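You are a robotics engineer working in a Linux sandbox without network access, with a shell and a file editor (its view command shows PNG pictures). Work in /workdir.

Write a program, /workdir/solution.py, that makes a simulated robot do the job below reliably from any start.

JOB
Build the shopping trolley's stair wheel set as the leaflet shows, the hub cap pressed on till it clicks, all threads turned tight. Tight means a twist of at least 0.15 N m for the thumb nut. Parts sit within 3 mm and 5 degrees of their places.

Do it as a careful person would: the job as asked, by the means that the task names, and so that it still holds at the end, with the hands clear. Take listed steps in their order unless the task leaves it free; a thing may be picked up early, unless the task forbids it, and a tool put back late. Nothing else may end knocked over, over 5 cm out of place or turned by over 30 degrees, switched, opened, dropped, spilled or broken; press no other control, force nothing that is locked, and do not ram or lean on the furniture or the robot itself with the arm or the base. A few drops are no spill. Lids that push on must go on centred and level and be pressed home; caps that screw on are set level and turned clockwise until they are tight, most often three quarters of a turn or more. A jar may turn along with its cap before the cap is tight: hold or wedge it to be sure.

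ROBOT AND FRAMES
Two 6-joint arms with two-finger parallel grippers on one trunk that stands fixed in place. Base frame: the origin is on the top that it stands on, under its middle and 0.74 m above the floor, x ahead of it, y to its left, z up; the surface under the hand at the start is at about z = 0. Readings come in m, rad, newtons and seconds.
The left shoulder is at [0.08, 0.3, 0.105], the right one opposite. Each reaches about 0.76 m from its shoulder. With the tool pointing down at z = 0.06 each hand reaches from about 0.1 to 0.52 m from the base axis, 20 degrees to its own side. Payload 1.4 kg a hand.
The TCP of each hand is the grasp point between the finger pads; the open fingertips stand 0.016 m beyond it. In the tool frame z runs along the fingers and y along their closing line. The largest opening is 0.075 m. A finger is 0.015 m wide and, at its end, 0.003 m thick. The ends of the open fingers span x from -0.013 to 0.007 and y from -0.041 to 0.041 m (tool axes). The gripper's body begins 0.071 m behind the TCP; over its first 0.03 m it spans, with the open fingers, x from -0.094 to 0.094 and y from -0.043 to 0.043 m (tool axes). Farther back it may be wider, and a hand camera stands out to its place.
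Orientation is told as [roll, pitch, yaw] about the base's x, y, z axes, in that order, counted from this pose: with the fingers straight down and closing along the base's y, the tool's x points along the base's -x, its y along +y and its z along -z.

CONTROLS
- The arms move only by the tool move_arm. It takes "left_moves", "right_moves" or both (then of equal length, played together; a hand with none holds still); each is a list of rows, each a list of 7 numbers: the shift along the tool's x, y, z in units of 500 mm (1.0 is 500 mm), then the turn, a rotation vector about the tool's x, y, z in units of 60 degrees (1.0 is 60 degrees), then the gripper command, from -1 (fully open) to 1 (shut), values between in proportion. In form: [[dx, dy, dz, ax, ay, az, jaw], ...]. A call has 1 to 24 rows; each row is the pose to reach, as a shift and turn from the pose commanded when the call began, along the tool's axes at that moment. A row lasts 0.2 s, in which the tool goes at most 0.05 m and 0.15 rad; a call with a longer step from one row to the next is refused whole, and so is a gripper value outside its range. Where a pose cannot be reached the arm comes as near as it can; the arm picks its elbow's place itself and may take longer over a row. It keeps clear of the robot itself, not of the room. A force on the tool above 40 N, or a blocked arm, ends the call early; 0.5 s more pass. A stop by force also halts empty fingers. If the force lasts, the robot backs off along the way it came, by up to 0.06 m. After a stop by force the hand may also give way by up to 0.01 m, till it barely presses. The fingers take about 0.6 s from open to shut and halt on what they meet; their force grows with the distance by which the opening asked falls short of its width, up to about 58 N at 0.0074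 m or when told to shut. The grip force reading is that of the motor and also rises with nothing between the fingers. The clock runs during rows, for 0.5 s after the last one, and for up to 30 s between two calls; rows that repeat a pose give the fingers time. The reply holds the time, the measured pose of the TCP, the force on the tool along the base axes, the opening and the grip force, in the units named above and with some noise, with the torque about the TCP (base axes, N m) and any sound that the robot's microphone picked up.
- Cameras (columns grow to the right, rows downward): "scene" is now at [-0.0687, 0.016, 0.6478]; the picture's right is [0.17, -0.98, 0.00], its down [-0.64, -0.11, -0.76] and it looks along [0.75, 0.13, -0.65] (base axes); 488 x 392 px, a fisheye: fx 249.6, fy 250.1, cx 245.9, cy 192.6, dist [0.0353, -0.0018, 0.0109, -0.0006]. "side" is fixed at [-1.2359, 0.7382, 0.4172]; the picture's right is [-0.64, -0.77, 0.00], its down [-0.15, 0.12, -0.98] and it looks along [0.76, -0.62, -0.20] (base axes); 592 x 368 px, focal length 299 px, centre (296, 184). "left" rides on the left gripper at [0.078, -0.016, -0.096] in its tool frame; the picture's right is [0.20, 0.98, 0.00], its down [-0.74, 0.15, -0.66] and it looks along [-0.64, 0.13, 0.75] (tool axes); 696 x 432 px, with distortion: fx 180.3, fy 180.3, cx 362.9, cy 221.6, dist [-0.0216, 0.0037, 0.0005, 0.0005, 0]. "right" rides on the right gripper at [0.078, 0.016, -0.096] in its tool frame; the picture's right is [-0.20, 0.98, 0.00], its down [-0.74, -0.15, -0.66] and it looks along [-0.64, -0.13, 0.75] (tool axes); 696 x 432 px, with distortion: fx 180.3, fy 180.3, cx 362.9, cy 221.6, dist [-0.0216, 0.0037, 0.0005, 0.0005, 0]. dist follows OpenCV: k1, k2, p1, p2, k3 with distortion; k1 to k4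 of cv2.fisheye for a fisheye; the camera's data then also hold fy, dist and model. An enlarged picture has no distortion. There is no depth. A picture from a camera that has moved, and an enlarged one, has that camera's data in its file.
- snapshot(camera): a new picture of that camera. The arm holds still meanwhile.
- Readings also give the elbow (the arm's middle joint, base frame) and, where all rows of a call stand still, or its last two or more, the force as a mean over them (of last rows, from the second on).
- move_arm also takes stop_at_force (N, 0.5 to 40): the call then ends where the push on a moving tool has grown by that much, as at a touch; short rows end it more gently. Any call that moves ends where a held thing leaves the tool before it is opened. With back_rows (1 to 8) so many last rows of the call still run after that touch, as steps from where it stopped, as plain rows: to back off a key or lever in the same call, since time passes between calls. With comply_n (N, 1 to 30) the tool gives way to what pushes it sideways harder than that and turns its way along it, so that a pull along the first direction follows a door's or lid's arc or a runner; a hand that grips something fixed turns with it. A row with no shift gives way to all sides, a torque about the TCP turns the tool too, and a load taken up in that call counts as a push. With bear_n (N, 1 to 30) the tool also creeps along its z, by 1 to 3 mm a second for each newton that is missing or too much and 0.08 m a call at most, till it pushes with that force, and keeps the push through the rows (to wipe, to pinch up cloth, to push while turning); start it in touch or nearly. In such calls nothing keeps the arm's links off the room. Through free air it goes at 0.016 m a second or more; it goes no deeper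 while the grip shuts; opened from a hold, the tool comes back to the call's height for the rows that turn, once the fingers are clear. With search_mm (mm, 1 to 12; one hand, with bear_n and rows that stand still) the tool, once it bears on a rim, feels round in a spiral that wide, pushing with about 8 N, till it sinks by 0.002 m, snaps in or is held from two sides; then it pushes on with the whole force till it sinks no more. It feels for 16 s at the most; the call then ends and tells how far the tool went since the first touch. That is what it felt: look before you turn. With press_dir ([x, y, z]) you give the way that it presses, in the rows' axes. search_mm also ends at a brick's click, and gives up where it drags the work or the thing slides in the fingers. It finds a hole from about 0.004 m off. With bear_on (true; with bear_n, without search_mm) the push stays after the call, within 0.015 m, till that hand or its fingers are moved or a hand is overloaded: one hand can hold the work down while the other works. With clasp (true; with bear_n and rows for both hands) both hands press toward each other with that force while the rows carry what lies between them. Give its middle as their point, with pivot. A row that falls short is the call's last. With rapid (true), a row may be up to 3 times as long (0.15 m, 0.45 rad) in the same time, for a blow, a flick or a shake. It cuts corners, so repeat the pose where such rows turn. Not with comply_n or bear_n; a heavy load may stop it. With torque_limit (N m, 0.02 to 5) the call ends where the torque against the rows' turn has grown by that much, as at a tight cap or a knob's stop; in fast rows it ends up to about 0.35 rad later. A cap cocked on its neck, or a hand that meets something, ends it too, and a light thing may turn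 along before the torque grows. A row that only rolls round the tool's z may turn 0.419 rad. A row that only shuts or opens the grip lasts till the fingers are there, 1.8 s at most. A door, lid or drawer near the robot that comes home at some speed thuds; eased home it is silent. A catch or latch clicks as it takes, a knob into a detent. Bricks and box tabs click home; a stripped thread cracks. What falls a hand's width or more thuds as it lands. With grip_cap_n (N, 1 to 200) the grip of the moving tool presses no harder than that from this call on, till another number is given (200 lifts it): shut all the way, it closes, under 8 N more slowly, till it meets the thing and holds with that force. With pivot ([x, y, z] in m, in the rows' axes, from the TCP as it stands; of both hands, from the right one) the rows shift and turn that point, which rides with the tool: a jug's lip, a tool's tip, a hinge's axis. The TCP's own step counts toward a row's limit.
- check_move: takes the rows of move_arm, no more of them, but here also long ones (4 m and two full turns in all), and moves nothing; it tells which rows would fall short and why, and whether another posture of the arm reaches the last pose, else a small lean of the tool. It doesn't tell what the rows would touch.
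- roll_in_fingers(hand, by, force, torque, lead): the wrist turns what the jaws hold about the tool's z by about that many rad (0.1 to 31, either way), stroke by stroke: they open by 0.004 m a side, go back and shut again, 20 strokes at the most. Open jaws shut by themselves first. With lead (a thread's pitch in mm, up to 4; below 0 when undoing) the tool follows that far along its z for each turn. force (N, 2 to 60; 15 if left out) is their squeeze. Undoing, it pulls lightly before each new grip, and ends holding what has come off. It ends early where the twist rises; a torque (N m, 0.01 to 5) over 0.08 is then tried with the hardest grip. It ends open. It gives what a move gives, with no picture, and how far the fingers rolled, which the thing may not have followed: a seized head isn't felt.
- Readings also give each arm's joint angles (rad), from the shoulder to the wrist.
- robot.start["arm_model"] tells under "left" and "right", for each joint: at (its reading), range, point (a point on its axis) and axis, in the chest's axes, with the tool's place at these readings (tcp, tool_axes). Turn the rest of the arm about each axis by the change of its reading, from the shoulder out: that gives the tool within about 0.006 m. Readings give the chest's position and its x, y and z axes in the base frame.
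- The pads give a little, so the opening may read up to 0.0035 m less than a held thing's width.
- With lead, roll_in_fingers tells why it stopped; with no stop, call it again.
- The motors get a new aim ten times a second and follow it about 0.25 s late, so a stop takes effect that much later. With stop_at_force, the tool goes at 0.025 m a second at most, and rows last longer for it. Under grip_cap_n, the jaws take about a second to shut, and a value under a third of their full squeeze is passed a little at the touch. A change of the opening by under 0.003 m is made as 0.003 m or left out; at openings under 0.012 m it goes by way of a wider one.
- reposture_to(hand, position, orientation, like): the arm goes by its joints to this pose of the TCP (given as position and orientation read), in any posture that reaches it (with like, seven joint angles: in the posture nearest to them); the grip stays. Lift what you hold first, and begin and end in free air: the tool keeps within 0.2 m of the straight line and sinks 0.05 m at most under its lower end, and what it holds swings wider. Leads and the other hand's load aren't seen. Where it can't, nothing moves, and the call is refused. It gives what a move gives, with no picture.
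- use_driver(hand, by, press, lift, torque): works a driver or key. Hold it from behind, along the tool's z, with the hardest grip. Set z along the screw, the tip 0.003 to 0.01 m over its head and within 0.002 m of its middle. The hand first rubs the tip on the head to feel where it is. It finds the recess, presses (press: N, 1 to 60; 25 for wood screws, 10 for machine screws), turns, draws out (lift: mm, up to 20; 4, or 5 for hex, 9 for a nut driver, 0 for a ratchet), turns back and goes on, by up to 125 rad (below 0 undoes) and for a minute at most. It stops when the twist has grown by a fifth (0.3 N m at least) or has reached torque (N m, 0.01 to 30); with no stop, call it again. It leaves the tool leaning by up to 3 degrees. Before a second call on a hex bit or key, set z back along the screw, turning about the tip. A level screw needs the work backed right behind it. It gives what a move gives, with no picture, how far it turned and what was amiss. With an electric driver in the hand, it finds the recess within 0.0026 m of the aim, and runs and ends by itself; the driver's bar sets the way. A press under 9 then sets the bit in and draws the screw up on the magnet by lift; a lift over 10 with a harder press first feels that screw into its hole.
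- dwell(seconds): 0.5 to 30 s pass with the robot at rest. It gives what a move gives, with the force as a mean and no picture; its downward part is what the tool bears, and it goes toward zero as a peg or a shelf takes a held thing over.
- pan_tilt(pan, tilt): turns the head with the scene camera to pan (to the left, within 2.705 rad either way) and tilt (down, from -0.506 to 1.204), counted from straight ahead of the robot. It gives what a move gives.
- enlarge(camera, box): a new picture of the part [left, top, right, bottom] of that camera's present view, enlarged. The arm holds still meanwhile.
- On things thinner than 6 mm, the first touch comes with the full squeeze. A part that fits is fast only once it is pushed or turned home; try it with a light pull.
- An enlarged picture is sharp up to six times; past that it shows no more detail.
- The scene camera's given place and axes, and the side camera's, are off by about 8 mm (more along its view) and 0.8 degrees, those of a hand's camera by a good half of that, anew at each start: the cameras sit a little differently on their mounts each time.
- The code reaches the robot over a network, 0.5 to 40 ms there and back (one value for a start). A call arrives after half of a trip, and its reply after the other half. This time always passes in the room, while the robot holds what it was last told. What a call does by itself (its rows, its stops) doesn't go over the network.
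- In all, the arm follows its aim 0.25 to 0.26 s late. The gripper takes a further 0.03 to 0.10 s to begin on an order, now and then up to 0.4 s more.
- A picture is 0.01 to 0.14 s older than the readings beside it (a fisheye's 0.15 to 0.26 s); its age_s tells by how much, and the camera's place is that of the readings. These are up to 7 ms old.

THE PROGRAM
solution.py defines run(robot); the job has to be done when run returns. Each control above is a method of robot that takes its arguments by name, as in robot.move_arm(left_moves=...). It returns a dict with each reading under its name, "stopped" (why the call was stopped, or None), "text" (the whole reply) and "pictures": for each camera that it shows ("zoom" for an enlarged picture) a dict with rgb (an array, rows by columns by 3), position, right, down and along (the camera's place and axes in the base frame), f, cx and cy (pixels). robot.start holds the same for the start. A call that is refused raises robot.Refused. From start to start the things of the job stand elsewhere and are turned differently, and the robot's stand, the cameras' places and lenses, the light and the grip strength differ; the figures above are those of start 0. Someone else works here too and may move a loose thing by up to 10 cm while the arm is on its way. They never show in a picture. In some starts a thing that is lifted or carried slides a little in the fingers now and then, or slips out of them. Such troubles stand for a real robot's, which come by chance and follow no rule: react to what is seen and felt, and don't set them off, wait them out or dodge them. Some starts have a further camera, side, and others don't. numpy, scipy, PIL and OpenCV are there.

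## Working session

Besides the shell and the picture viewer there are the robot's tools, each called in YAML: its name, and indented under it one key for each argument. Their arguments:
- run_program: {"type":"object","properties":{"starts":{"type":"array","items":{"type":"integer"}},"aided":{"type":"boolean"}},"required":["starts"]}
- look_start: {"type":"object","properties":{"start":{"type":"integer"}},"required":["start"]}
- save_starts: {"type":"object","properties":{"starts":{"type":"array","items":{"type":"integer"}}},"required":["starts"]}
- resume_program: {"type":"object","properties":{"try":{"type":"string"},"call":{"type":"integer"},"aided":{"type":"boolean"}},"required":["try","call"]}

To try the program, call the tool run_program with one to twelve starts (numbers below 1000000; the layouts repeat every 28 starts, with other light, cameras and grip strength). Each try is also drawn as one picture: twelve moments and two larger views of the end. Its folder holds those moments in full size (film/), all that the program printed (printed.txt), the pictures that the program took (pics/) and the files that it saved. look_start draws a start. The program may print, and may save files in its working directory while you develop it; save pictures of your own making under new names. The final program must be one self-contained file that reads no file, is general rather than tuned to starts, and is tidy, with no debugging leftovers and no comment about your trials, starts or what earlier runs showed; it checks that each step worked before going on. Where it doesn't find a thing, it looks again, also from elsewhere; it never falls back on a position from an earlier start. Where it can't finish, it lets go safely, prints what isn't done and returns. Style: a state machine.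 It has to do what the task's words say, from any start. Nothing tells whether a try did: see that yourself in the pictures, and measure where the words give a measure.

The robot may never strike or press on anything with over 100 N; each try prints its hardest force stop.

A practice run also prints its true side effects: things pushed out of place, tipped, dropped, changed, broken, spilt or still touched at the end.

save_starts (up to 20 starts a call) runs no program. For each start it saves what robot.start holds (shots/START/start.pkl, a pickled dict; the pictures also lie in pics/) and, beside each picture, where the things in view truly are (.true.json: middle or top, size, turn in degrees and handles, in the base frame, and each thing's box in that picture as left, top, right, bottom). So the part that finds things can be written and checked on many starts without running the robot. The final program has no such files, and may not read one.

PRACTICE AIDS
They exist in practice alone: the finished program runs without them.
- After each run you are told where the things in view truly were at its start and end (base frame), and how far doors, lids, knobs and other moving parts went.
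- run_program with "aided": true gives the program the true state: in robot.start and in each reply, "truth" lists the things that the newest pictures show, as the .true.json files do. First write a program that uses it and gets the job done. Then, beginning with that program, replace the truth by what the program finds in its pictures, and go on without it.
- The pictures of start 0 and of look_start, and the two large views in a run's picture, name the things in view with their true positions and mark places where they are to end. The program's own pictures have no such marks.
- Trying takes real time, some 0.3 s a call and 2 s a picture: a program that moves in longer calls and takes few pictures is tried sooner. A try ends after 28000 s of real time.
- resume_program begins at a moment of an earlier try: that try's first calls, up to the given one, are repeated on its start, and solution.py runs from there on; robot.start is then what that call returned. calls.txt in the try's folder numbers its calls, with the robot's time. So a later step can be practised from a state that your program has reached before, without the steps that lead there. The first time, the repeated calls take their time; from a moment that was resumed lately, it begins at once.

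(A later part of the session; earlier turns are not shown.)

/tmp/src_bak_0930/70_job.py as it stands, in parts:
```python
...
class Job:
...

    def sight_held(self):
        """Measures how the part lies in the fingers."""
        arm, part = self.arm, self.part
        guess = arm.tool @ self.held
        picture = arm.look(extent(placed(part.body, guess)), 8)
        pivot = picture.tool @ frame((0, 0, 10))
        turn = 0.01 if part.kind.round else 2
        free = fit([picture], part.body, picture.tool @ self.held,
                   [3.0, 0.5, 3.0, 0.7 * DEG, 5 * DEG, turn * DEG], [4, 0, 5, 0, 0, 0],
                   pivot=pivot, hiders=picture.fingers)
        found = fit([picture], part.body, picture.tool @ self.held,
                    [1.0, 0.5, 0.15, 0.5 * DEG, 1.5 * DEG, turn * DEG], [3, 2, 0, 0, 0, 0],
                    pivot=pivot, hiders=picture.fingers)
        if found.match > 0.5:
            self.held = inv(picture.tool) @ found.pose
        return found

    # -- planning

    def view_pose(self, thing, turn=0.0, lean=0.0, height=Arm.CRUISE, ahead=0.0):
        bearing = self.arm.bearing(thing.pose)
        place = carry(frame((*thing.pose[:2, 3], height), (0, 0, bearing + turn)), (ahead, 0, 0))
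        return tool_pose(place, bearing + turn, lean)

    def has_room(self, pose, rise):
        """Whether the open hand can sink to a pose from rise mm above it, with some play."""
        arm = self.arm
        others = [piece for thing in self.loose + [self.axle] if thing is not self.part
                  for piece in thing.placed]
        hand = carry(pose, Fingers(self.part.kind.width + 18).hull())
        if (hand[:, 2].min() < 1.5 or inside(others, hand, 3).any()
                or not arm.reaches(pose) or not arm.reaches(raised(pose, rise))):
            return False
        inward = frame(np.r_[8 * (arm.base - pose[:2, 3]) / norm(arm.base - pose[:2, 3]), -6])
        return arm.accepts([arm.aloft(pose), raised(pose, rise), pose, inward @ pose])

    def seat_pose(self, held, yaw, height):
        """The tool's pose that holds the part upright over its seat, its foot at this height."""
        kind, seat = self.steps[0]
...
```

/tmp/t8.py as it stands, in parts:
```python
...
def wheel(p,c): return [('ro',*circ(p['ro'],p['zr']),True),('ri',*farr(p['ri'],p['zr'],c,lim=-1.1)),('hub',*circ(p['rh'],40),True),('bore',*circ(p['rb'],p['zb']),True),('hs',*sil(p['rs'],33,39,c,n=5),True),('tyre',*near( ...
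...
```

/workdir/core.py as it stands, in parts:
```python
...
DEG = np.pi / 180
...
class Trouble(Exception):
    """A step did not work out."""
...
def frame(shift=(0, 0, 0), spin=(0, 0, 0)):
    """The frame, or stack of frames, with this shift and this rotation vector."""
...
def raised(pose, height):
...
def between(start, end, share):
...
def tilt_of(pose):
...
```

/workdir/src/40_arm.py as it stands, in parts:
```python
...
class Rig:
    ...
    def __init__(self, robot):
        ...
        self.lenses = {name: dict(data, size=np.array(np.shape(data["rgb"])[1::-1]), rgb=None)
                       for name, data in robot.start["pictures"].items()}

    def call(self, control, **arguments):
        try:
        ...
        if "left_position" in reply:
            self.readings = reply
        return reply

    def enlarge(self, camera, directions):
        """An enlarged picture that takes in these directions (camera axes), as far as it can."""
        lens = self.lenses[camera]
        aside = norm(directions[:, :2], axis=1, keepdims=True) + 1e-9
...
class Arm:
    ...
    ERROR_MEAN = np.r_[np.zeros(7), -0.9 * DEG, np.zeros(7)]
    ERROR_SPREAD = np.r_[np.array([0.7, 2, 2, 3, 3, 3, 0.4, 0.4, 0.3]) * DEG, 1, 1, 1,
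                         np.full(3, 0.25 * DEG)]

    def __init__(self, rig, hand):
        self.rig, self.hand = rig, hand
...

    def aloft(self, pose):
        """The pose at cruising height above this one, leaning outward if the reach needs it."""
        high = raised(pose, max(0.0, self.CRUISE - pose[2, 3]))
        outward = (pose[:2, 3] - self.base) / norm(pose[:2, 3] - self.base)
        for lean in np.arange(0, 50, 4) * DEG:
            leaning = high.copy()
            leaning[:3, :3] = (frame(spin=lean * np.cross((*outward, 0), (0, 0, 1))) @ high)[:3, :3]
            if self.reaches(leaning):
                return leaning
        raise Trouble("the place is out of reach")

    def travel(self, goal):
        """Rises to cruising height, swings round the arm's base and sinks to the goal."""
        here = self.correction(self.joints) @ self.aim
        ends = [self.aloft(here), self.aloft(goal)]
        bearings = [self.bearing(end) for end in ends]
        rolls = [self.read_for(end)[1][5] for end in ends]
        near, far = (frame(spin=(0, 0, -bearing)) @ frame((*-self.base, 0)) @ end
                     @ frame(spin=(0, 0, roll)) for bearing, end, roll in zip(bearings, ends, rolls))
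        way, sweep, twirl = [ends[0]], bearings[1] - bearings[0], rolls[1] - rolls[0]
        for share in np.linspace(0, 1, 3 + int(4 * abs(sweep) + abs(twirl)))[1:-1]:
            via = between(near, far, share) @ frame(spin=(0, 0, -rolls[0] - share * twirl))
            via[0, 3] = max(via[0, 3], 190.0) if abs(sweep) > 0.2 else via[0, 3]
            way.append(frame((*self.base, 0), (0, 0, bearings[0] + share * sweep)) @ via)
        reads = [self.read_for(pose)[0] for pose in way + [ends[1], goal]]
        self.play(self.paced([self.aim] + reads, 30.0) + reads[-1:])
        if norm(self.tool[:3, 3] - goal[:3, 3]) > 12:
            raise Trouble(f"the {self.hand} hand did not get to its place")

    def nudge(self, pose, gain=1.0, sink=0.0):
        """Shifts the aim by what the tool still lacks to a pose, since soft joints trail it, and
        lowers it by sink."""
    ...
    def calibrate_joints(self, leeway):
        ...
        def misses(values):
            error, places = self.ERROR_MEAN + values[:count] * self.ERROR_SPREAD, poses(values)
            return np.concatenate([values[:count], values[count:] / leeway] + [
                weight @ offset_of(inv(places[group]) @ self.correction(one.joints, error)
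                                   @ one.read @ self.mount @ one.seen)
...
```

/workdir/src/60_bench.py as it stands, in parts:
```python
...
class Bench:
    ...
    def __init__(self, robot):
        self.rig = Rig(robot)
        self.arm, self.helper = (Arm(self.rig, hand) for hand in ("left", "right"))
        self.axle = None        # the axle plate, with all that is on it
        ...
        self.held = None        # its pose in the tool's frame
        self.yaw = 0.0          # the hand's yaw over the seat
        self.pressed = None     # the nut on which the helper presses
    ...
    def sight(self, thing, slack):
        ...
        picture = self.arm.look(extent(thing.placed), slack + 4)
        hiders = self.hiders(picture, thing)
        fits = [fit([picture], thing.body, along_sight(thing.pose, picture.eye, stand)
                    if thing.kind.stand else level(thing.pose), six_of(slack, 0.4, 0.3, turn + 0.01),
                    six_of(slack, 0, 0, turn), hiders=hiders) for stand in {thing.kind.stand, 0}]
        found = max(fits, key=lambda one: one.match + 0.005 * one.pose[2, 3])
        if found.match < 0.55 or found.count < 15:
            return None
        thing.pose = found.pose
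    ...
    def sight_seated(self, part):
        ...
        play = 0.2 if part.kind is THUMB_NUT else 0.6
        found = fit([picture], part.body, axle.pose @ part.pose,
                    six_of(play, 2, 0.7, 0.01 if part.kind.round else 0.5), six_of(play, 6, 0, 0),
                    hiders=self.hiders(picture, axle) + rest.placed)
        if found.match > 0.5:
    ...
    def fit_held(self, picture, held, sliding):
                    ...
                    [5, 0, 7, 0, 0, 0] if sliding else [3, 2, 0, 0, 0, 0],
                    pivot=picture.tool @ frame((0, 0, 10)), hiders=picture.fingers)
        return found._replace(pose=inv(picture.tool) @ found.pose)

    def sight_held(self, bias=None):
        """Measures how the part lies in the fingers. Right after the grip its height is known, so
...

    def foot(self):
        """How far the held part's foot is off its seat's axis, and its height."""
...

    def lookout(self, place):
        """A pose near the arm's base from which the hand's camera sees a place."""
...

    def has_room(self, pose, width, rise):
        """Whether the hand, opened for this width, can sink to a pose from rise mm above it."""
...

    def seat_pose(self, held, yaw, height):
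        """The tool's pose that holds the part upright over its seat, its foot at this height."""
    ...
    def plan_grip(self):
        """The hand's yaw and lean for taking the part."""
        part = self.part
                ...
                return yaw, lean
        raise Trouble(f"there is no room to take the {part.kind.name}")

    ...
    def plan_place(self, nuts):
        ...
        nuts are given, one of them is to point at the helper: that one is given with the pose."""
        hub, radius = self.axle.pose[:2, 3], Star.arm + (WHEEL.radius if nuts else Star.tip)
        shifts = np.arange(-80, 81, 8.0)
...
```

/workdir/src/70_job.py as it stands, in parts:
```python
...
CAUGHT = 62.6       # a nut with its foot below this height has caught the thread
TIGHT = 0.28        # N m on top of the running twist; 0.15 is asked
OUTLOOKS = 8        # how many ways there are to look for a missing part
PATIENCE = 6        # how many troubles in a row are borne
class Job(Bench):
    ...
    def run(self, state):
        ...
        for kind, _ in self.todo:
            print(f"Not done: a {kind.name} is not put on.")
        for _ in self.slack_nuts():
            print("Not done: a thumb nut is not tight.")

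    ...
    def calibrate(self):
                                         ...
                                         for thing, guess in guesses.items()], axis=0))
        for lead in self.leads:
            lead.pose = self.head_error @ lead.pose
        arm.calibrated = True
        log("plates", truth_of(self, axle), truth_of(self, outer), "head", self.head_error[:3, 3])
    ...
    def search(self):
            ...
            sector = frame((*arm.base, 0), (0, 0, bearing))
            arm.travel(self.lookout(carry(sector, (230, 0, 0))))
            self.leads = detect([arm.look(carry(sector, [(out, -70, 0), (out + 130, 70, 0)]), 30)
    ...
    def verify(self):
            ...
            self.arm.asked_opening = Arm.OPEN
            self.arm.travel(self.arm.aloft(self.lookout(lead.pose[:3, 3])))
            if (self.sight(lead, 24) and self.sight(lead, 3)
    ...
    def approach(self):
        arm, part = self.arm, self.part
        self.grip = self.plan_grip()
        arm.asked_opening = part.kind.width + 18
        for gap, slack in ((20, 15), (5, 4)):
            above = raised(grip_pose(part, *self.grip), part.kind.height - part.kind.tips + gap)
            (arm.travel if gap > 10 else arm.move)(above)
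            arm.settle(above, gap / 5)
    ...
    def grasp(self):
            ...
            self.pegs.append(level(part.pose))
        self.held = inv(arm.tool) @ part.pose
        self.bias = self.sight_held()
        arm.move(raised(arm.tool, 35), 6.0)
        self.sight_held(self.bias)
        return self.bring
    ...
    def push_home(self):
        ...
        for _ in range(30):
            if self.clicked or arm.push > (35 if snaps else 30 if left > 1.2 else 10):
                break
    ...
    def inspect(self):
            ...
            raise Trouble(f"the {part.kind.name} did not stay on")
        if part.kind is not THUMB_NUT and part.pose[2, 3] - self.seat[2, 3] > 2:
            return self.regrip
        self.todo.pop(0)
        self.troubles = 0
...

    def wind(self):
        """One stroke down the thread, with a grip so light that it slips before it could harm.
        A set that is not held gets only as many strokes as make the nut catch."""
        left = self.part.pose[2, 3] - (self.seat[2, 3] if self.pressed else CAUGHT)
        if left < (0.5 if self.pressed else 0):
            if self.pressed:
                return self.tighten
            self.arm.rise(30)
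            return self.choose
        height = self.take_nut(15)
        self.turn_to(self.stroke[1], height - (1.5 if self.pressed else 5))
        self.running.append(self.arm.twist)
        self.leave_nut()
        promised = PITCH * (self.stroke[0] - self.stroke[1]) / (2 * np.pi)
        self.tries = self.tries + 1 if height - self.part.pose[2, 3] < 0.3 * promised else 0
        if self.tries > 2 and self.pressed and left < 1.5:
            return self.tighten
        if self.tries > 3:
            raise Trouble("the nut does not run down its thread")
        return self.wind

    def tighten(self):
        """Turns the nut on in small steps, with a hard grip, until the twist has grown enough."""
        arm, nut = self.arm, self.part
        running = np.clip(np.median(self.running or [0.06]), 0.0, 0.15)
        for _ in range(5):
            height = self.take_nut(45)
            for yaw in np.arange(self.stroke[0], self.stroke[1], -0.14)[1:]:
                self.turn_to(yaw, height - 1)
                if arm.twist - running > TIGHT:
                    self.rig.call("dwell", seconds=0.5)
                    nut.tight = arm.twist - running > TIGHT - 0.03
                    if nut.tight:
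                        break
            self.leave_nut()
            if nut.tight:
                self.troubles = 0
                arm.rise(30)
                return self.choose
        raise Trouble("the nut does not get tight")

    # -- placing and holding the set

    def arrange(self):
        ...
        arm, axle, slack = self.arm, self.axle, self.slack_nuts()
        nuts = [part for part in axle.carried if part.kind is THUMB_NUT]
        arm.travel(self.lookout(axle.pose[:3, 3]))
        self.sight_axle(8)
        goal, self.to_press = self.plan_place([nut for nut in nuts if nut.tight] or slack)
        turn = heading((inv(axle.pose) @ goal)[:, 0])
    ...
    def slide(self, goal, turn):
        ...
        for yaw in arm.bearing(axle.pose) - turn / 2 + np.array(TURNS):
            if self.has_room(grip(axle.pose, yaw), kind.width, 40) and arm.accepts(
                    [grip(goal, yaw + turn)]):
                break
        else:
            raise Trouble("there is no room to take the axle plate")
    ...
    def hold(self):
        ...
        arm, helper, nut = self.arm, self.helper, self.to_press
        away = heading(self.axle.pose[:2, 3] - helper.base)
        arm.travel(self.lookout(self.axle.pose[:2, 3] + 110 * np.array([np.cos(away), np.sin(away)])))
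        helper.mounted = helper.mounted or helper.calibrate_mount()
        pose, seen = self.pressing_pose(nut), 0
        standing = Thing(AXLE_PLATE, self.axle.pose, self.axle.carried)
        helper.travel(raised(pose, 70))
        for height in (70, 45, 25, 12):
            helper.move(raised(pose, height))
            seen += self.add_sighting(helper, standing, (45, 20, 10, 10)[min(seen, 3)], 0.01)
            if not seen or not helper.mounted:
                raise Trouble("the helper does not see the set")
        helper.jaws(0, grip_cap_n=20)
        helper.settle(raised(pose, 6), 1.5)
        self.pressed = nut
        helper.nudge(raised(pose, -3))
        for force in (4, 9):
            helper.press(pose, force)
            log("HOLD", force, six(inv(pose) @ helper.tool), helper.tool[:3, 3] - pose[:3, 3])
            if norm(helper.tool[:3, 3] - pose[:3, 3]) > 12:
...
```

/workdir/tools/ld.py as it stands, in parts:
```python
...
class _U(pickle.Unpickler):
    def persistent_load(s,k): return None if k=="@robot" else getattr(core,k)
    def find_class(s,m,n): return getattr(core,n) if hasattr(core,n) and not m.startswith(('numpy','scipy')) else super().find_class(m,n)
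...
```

```bash
cd /workdir && grep -h "out of reach" runs/024_start*/dev.txt | grep -v "PRINT\|check:" | cut -c1-520 | head -4; grep -h "calibrate_mount" runs/024_start*/dev.txt | sed -E 's/ sd .*//; s/  +/ /g' | cut -c1-130; python3 - <<'E'
import sys; sys.path.insert(0,'/workdir/tools')
from ld import *; from core import *
j=job('024_start68','hold')
for a in (j.arm,j.helper): print(a.hand,np.round(a.limits,2).tolist(),a.axes.round(2).tolist(),a.zero)
E
```

```text
[28 60s]     move_arm 18  [351.4 -78.5 120.5] F [-1.6, 2.5, -1.5] M [-0.03, -0.02, 0.01] w 75.0 0.1  left hand out of reach, approached as far as the arm can: row 7 (row 7: joint 4 at its end (1 is at the shoulder); short by 0.004 m and 0.105 rad)
[793 884s]     move_arm 24  [342.6 161.4 321.8] F [1.9, 0.9, 0.3] M [0.01, -0.06, 0.04] w 74.9 0.0  right hand out of reach, approached as far as the arm can: row 8 (row 8: joint 6 at its end (1 is at the shoulder); short by 0.005 m and 0.07 rad)
[43 76s]     move_arm 24  [ 295.6 -191.7  127. ] F [0.8, 0.8, -0.3] M [0.01, -0.01, -0.01] w 74.9 0.1  right hand out of reach, approached as far as the arm can: row 18 (row 18: joint 6 at its end (1 is at the shoulder); short by 0.003 m and 0.122 rad)
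[44 78s]     move_arm 24  [ 295.3 -191.6  127.8] F [1.2, 0.3, 1.0] M [0.0, 0.07, -0.02] w 74.9 0.2  right hand out of reach, approached as far as the arm can: row 5 (row 5: joint 6 at its end (1 is at the shoulder); short by 0.007 m and 0.087 rad)
[22 51s] fit 1 calibrate_mount<calibrate match 1.00 n 106 step [-6.19 0.95 8.78 -0.03 -0.17 -0.21]
[22 54s] fit 1 calibrate_mount<calibrate match 0.97 n 103 step [-2.21 -0.71 -0.71 -0.32 0.17 0.21]
[22 49s] fit 1 calibrate_mount<calibrate match 0.97 n 101 step [ 2.53 0.31 4.68 -0.17 0.09 0.26]
[651 644s] fit 264 calibrate_mount<hold match 0.99 n 106 step [ 2.93 3.93 7.32 -0.33 -0.06 0.06]
[22 54s] fit 1 calibrate_mount<calibrate match 0.97 n 106 step [-2.91 3.92 -3.43 -0.08 0.13 0.04]
[690 715s] fit 266 calibrate_mount<hold match 0.99 n 106 step [ 1.13 2.61 2.09 -0.43 0. 0.05]
[22 54s] fit 1 calibrate_mount<calibrate match 0.99 n 108 step [ 1.78 6.3 4.54 -0.33 0.1 -0. ]
[581 603s] fit 239 calibrate_mount<hold match 0.99 n 105 step [ 2.83 2.05 6.23 -0.11 -0.07 0.05]
[22 48s] fit 1 calibrate_mount<calibrate match 0.98 n 104 step [-2.69 2.88 1.84 -0.29 -0.14 -0.23]
[22 54s] fit 1 calibrate_mount<calibrate match 0.99 n 100 step [-2.17 -5.66 8.86 -0.03 0.1 0.39]
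[694 705s] fit 258 calibrate_mount<hold match 0.99 n 105 step [ 8.91 2.93 3.08 -0.1 0.13 0.21]
[22 50s] fit 1 calibrate_mount<calibrate match 1.00 n 110 step [ 2.8 4.47 -3.16 0.16 0.01 0.06]
[698 680s] fit 275 calibrate_mount<hold match 0.99 n 107 step [-0.51 3.15 -1.46 -0.38 -0. 0.18]
left [[-2.58, -1.54, 0.03, -1.54, 0.03, -2.06], [3.02, 2.06, 3.05, 1.54, 3.11, 2.06]] [[0.0, 0.0, -1.0], [-0.88, 0.47, 0.0], [-0.88, 0.47, 0.0], [-0.88, 0.47, 0.0], [0.47, 0.88, 0.01], [0.0, -0.02, 1.0]] [-1.1  0.4  1.5  1.3  1.6 -1.1]
right [[-2.58, -1.54, 0.03, -1.54, 0.03, -2.06], [3.02, 2.06, 3.05, 1.54, 3.11, 2.06]] [[0.0, 0.0, 1.0], [-0.01, 1.0, 0.0], [-0.01, 1.0, 0.0], [-0.01, 1.0, 0.0], [-1.0, -0.01, 0.04], [-0.04, 0.0, -1.0]] [0.  0.5 1.3 1.4 1.6 0. ]
```

```bash
cd /workdir && cat > /tmp/e1.py <<'E'
import sys; sys.path.insert(0,'/workdir/tools')
from sub import *
A='src/40_arm.py'; B='src/60_bench.py'; J='src/70_job.py'
# --- rig: a stop resets both aims
sub(A,'''                       for name, data in robot.start["pictures"].items()}
''','''                       for name, data in robot.start["pictures"].items()}
        self.arms = [Arm(self, hand) for hand in ("left", "right")]
''')
sub(A,'''            self.readings = reply
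        return reply
''','''            self.readings = reply
        if reply.get("stopped"):    # a stop sets both aims to where the hands are
            for arm in self.arms:
                arm.aim = arm.read
        return reply
''')
sub(B,'''(Arm(self.rig, hand) for hand in ("left", "right"))''','''self.rig.arms''')
sub(A,'np.array([0.7, 2, 2, 3, 3, 3, 0.4, 0.4, 0.3])','np.array([2.5, 2, 3, 3, 3, 3, 0.4, 0.4, 0.3])')
sub(A,'''                         np.full(3, 0.25 * DEG)]
''','''                         np.full(3, 0.25 * DEG)]
    START_SPREAD = np.array([4, 8, 4])      # they nearly cancel at the place where the tool starts
''')
sub(A,'''            return np.concatenate([values[:count], values[count:] / leeway] + [
''','''            at_start = self.correction(self.zero, error) @ self.tool_at_zero - self.tool_at_zero
            return np.concatenate([values[:count], values[count:] / leeway,
                                   at_start[:3, 3] / self.START_SPREAD] + [
''')
cut(A,'    def aloft(self','    def nudge(','''    def aloft(self, pose):
        """The pose at cruising height above this one, leaning outward if the reach needs it."""
        high = raised(pose, max(0.0, self.CRUISE - pose[2, 3]))
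        outward = (pose[:2, 3] - self.base) / norm(pose[:2, 3] - self.base)
        for lean in np.arange(0, 50, 4) * DEG:
            leaning = high.copy()
            leaning[:3, :3] = (frame(spin=lean * np.cross((*outward, 0), (0, 0, 1))) @ high)[:3, :3]
            if self.reaches(leaning):
                return leaning
        return high

    def lookout(self, place):
        """A pose near the arm's base from which the hand's camera sees a place."""
        distance = norm(place[:2] - self.base)
        out = np.clip(distance - 30, 180, 320)
        lean = max(0.0, np.arctan2(distance - out + 80, 224) - 28 * DEG)
        return self.aloft(frame((*self.base, 0), (0, 0, heading(place[:2] - self.base)))
                          @ tool_pose((out, 0, self.CRUISE), 0, lean))

    def travel(self, goal):
        """Rises to cruising height, goes over by the joints and sinks to the goal."""
        first, last = (self.read_for(self.aloft(end))[1]
                       for end in (self.correction(self.joints) @ self.aim, goal))
        way = [self.aloft(self.correction(joints) @ self.chain(joints)[0])
               for joints in np.linspace(first, last, 2 + int(4 * np.abs(last - first).max()))]
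        reads = [self.read_for(pose)[0] for pose in way + [goal]]
        self.play(self.paced([self.aim] + reads, 30.0) + reads[-1:])
        if norm(self.tool[:3, 3] - goal[:3, 3]) > 12:
            raise Trouble(f"the {self.hand} hand did not get to its place")

''')
cut(B,'    def lookout(self','    def has_room(','')
sub(J,'self.arm.travel(self.arm.aloft(self.lookout(lead.pose[:3, 3])))','self.arm.travel(self.arm.lookout(lead.pose[:3, 3]))')
sub(J,'self.lookout(','arm.lookout(',0)
# --- sight: a stretched arm knows its height less well
sub(B,'''        hiders = self.hiders(picture, thing)
        fits = [fit([picture], thing.body, along_sight(thing.pose, picture.eye, stand)
                    if thing.kind.stand else level(thing.pose), six_of(slack, 0.4, 0.3, turn + 0.01),
                    six_of(slack, 0, 0, turn), hiders=hiders) for stand in {thing.kind.stand, 0}]
''','''        hiders = self.hiders(picture, thing)
        sag = max(0.0, norm(picture.tool[:2, 3] - self.arm.base) - 380) / 30
        fits = [fit([picture], thing.body, along_sight(thing.pose, picture.eye, stand)
                    if thing.kind.stand else level(thing.pose),
                    six_of(slack + sag, 0.4 + sag, 0.3 + sag / 5, turn + 0.01),
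                    six_of(slack, 0, 0, turn), hiders=hiders) for stand in {thing.kind.stand, 0}]
''')
sub(B,'''        found = fit([picture], part.body, axle.pose @ part.pose,
                    six_of(play, 2, 0.7, 0.01 if part.kind.round else 0.5), six_of(play, 6, 0, 0),
''','''        guess = axle.pose @ raised(self.seat, part.pose[2, 3] - self.seat[2, 3])
        found = fit([picture], part.body, guess,
                    six_of(play, 2, play, 0.01 if part.kind.round else 0.5), six_of(play, 6, 0, 0),
''')
sub(B,'''pivot=picture.tool @ frame((0, 0, 10)), hiders=picture.fingers)''','''pivot=picture.tool @ frame((0, 0, 10)), hiders=self.hiders(picture, self.part))''')
cut(B,'    def sight_held(','    def foot(','''    def sight_held(self):
        """Measures how the part lies in the fingers. Right after the grip its height is known, so
        that tells the bias of a free fit, by which later slides are measured."""
        arm, kind = self.arm, self.part.kind
        if abs(arm.opening - kind.width + 1) > 4:
            raise Trouble(f"the {kind.name} is not in the fingers")
        picture = arm.look(extent(placed(kind.body, arm.tool @ self.held)), 10)
        firm, free = (self.fit_held(picture, self.held, sliding) for sliding in (False, True))
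        bias = np.clip(firm.pose[2, 3] - free.pose[2, 3], -2, 2) if self.bias is None else self.bias
        slide = free.pose[2, 3] + bias - self.held[2, 3]
        if free.match > firm.match + 0.1 or (abs(slide) > 0.9 and free.match > firm.match - 0.02):
            log("SLID", slide, six(inv(self.held) @ free.pose))
            firm = self.fit_held(picture, raised(free.pose, bias), False)
        if firm.match < 0.5:
            raise Trouble(f"the {kind.name} does not lie in the fingers as it should")
        self.held, self.bias = firm.pose, bias
        log("held", six(self.held), "bias %.1f" % bias)

    def add_sighting(self, arm, thing, slack, leeway):
        """Improves an arm's calibration by one view of a thing. Tells whether it saw the thing."""
        picture = arm.look(extent(thing.placed), slack + 10)
        for nearer, _ in product((0, 0.6, -0.6), range(2)):
            if _ == 0:
                pose = frame(-nearer * slack * picture.camera[:3, 2]) @ thing.pose
            pivot = picture.camera.copy()
            pivot[:3, 3] = extent(placed(thing.body, pose)).mean(0)
            pose = fit([picture], thing.body, pose, six_of(slack, slack / 2, 4, 5),
                       six_of(slack, slack / 4, 0, 5), pivot, picture.fingers).pose
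            found = fit([picture], thing.body, pose, six_of(5, 5, 3, 3), hiders=picture.fingers)
            pose = found.pose
            if found.match > 0.62:
                arm.sightings.append(Sighting(arm.joints, picture.read, thing,
                                              inv(picture.camera) @ pose, found.doubt))
                arm.calibrate_joints(leeway)
                return True
        return False

''')
sub(B,'''        self.yaw = 0.0  ''','''        self.bias = None        # by how much the camera misjudges its height there
        self.yaw = 0.0  ''')
sub(J,'''        self.held = inv(arm.tool) @ part.pose
        self.bias = self.sight_held()
        arm.move(raised(arm.tool, 35), 6.0)
''','''        self.held, self.bias = inv(arm.tool) @ part.pose, None
        self.sight_held()
        aside = self.way_out()
        if aside.any():
            arm.move(frame((*aside, 2)) @ arm.tool, 6.0)
        arm.move(raised(arm.tool, 35), 6.0)
''')
sub(J,'self.sight_held(self.bias)','self.sight_held()',0)
sub(B,'''    def seat_pose(self''','''    def way_out(self):
        """The shift that draws the part out from under the wheels of the set."""
        outline, shift = extent(self.part.placed)[:, :2], np.zeros(2)
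        hubs = [(self.axle.pose @ wheel.pose)[:2, 3] for wheel in self.axle.carried
                if wheel.kind is TROLLEY_WHEEL]
        for hub in 3 * hubs:
            away = self.part.pose[:2, 3] + shift - hub
            lack = WHEEL.radius + 5 - norm(outline + shift - hub, axis=1).min()
            shift += max(lack, 0) * away / norm(away)
        return shift

    def seat_pose(self''')
# --- job
sub(J,'''        for lead in self.leads:
            lead.pose = self.head_error @ lead.pose
        arm.calibrated''','''        self.leads = [Thing(lead.kind, self.head_error @ lead.pose) for lead in self.leads
                      if lead.kind.round]
        arm.calibrated''')
sub(J,'''print(f"Not done: a {kind.name} is not put on.")''','''print(f"Not done: one {kind.name} is not put on.")''')
sub(J,'''print("Not done: a thumb nut is not tight.")''','''print("Not done: one thumb nut is not tight.")''')
sub(J,'30 if left > 1.2 else 10','30 if left > 1.2 or self.tries else 10')
sub(J,'''        if part.kind is not THUMB_NUT and part.pose[2, 3] - self.seat[2, 3] > 2:
            return self.regrip
''','''        if part.kind is not THUMB_NUT:
            if part.pose[2, 3] - self.seat[2, 3] + tilt_of(part.pose) * part.kind.radius > 2.3:
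                return self.regrip
            part.pose = level(part.pose, self.seat[2, 3])
''')
cut(J,'    def wind(self','    # -- placing and holding','''    def wind(self):
        """One stroke down the thread, while the nut is well above the plate. A set that is not
        held gets only as many strokes as make the nut catch."""
        if self.part.pose[2, 3] < (NEARLY_DOWN if self.pressed else CAUGHT):
            if self.pressed:
                return self.tighten
            self.arm.rise(30)
            return self.choose
        height = self.take_nut(30 if self.pressed else 15)
        self.turn_to(self.stroke[1], height - (1.5 if self.pressed else 5))
        self.running.append(self.arm.twist)
        self.leave_nut()
        if self.pressed and self.running[-1] > 0.17:
            return self.tighten
        promised = PITCH * (self.stroke[0] - self.stroke[1]) / (2 * np.pi)
        self.tries = self.tries + 1 if height - self.part.pose[2, 3] < 0.3 * promised else 0
        if self.tries > 3:
            raise Trouble("the nut does not run down its thread")
        return self.wind

    def tighten(self):
        """Turns the nut on with a hard grip, in steps that get shorter as the twist grows."""
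        arm, nut = self.arm, self.part
        running, grown = np.clip(np.median(self.running or [0.06]), 0.02, 0.1), 0.0
        for _ in range(8):
            height = self.take_nut(50)
            for _ in range(25):
                step = np.clip(0.6 * (TIGHT - grown) / THREAD_STIFFNESS, 0.12, 0.5)
                if nut.tight or self.yaw - step < self.stroke[1] - 0.05:
                    break
                self.turn_to(self.yaw - step, height - 1)
                if arm.twist - running > TIGHT:
                    self.rig.call("dwell", seconds=0.5)
                    nut.tight = arm.twist - running > TIGHT - 0.03
                grown = max(grown, arm.twist - running)
                log("TWIST %.2f %.2f" % (self.yaw - self.stroke[0], arm.twist - running))
            self.leave_nut()
            if nut.tight:
                self.troubles = 0
                arm.rise(30)
                return self.choose
        raise Trouble("the nut does not get tight")

''')
sub(J,'''TIGHT = 0.28        # N m on top of the running twist; 0.15 is asked
''','''NEARLY_DOWN = 57.4  # below this height a full stroke might overtighten it
TIGHT = 0.28        # N m on top of the running twist; 0.15 is asked
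THREAD_STIFFNESS = 0.35     # N m per rad, once the nut is down
''')
sub(J,'''            if self.has_room(grip(axle.pose, yaw), kind.width, 40) and arm.accepts(
                    [grip(goal, yaw + turn)]):
                break
''','''            ends = [grip(axle.pose, yaw), grip(goal, yaw + turn)]
            if (all(arm.reaches(raised(end, 30)) for end in ends) and arm.accepts(ends)
                    and (axle.carried or self.has_room(ends[0], kind.width, 40))):
                break
''')
cut(J,'        helper.mounted = helper.mounted or','        self.pressed = nut','''        pose, seen = self.pressing_pose(nut), 0
        standing = Thing(AXLE_PLATE, self.axle.pose, self.axle.carried)
        helper.travel(helper.lookout(self.axle.pose[:3, 3]))
        helper.mounted = helper.mounted or helper.calibrate_mount()
        if not helper.mounted:
            raise Trouble("the helper does not see its fingers")
        seen += self.add_sighting(helper, standing, 50, 0.01)
        helper.jaws(0, grip_cap_n=20)
        for back, height in ((80, 40), (0, 70), (0, 35), (0, 14)):
            (helper.travel if back else helper.move)(raised(pose @ frame((0, 0, -back)), height))
            seen += self.add_sighting(helper, standing, (50, 30, 15, 10, 10)[seen], 0.01)
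            if seen < 2 and not back:
                raise Trouble("the helper does not see the set")
        helper.settle(raised(pose, 6), 1.5)
''')
sub(J,'''        away = heading(self.axle.pose[:2, 3] - helper.base)
        arm.travel(arm.lookout(self.axle.pose[:2, 3] + 110 * np.array([np.cos(away), np.sin(away)])))
''','''        away = self.axle.pose[:2, 3] - helper.base
        arm.travel(arm.lookout(self.axle.pose[:2, 3] + 110 * away / norm(away)))
''')
E
python3 /tmp/e1.py && python3 tools/build.py && python3 -c "import core"; grep -n "lookout" src/*.py | cut -c1-140; sed -n '/def hold/,/def unhold/p' src/70_job.py
```

```text
src/40_arm.py:243:    def lookout(self, place):
src/70_job.py:106:            arm.travel(arm.lookout(carry(sector, (230, 0, 0))))
src/70_job.py:119:            self.arm.travel(self.arm.lookout(lead.pose[:3, 3]))
src/70_job.py:391:        arm.travel(arm.lookout(axle.pose[:3, 3]))
src/70_job.py:437:        arm.travel(arm.lookout(self.axle.pose[:2, 3] + 110 * away / norm(away)))
src/70_job.py:440:        helper.travel(helper.lookout(self.axle.pose[:3, 3]))
    def hold(self):
        """The helper finds the nut that points at it, and presses on it."""
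        arm, helper, nut = self.arm, self.helper, self.to_press
        away = self.axle.pose[:2, 3] - helper.base
        arm.travel(arm.lookout(self.axle.pose[:2, 3] + 110 * away / norm(away)))
        pose, seen = self.pressing_pose(nut), 0
        standing = Thing(AXLE_PLATE, self.axle.pose, self.axle.carried)
        helper.travel(helper.lookout(self.axle.pose[:3, 3]))
        helper.mounted = helper.mounted or helper.calibrate_mount()
        if not helper.mounted:
            raise Trouble("the helper does not see its fingers")
        seen += self.add_sighting(helper, standing, 50, 0.01)
        helper.jaws(0, grip_cap_n=20)
        for back, height in ((80, 40), (0, 70), (0, 35), (0, 14)):
            (helper.travel if back else helper.move)(raised(pose @ frame((0, 0, -back)), height))
            seen += self.add_sighting(helper, standing, (50, 30, 15, 10, 10)[seen], 0.01)
            if seen < 2 and not back:
                raise Trouble("the helper does not see the set")
        helper.settle(raised(pose, 6), 1.5)
        self.pressed = nut
        helper.nudge(raised(pose, -3))
        for force in (4, 9):
            helper.press(pose, force)
            log("HOLD", force, six(inv(pose) @ helper.tool), helper.tool[:3, 3] - pose[:3, 3])
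            if norm(helper.tool[:3, 3] - pose[:3, 3]) > 12:
                raise Trouble("the helper's fingers missed the nut")
        return self.choose

    def unhold(self):
```

```bash
cd /workdir && cat > /tmp/e2.py <<'E'
import sys; sys.path.insert(0,'/workdir/tools')
from sub import *
A='src/40_arm.py'; B='src/60_bench.py'; J='src/70_job.py'
cut(B,'    def add_sighting(','    def foot(','''    def add_sighting(self, arm, thing, slack, leeway):
        """Improves an arm's calibration by one view of a thing. Tells whether it saw the thing."""
        picture = arm.look(extent(thing.placed), slack + 10)
        found = recognise(picture, thing, slack)
        if found:
            arm.sightings.append(Sighting(arm.joints, picture.read, thing,
                                          inv(picture.camera) @ found.pose, found.doubt))
            arm.calibrate_joints(leeway)
        return bool(found)

''')
s=open('/workdir/src/30_vision.py').read().rstrip()+'''


def recognise(picture, thing, slack):
    """Fits a thing to the picture of a camera whose own place is unsure by slack mm. Gives None
    if the thing is not found."""
    for nearer in (0, 0.6 * slack, -0.6 * slack):
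        pose, pivot = frame(-nearer * picture.camera[:3, 2]) @ thing.pose, picture.camera.copy()
        for _ in range(2):
            pivot[:3, 3] = extent(placed(thing.body, pose)).mean(0)
            rough = fit([picture], thing.body, pose, six_of(slack, slack / 2, 4, 5),
                        six_of(slack, slack / 4, 0, 5), pivot, picture.fingers)
            found = fit([picture], thing.body, rough.pose, six_of(5, 5, 3, 3), hiders=picture.fingers)
            if found.match > 0.62:
                return found
            pose = found.pose
    return None


'''
open('/workdir/src/30_vision.py','w').write(s)
sub(J,'''        standing = Thing(AXLE_PLATE, self.axle.pose, self.axle.carried)
''','''        standing, helper.sightings = Thing(AXLE_PLATE, self.axle.pose, self.axle.carried), []
''')
sub(J,'''        nuts = [part for part in axle.carried if part.kind is THUMB_NUT]
''','''        nuts = [part for part in axle.carried
                if part.kind is THUMB_NUT and slack and self.todo[0][0] is HUB_CAP]
''')
sub(J,'''[nut for nut in nuts if nut.tight] or slack)''','''[nut for nut in nuts if nut.tight] or nuts)''')
sub(B,'''Star.arm + (WHEEL.radius if nuts else Star.tip)''','''Star.arm + (WHEEL.radius if self.axle.carried else Star.tip)''')
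sub(B,'''        raise Trouble(f"there is no room to take the {part.kind.name}")''','''        return None''')
sub(B,'''"""The hand's yaw and lean for taking the part."""''','''"""The hand's yaw and lean for taking the part; None if there is no room."""''')
sub(J,'''        self.grip = self.plan_grip()
''','''        self.grip = self.plan_grip()
        if self.grip is None:
            self.arranged = part.kind not in (THUMB_NUT, HUB_CAP)
            raise Trouble(f"there is no room to take the {part.kind.name}")
''')
E
python3 /tmp/e2.py && python3 tools/build.py && cat > /tmp/t1.py <<'E'
import sys,time; sys.path.insert(0,'/workdir/tools')
from ld import *; from core import *
# offline check of the new travel: lowest height, joint limits
j=job('024_start68','hold')
for arm in (j.arm,j.helper):
    sgn=np.sign(arm.base[1])
    P=[frame((*arm.base,0),(0,0,b*-sgn))@tool_pose((r,0,z),yaw,lean*DEG) for b,r,z,yaw,lean in [(0,320,340,0,65),(0.9,320,340,0,65),(1.1,520,90,0,36),(0,170,110,1.55,0),(0.3,390,110,-1.55,0),(-0.8,250,50,0.9,0),(1.2,200,60,-0.6,0)]]
    P.append(j.pressing_pose(j.to_press) if arm is j.helper else P[0])
    worst=0; low=1e9; t=time.time()
    for a,b in product(P,P):
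        first,last=(arm.read_for(arm.aloft(e))[1] for e in (a,b))
        way=[arm.aloft(arm.correction(q)@arm.chain(q)[0]) for q in np.linspace(first,last,2+int(4*np.abs(last-first).max()))]
        for u,v in zip(way,way[1:]):
            m=between(u,v,.5); worst=max(worst,arm.read_for(m)[2]); low=min(low,m[2,3])
    print(arm.hand,worst,low,(time.time()-t)/64)
E
python3 /tmp/t1.py
```

```text
left 0.001170571150873553 127.99999999999999 0.03250398859381676
right 0.00017854825799116286 127.99999999999997 0.03256131336092949
```

```bash
cd /workdir && python3 tools/build.py dev && nproc && free -g | head -2
```

```text
2
               total        used        free      shared  buff/cache   available
Mem:               3           0           3           0           0           3
```

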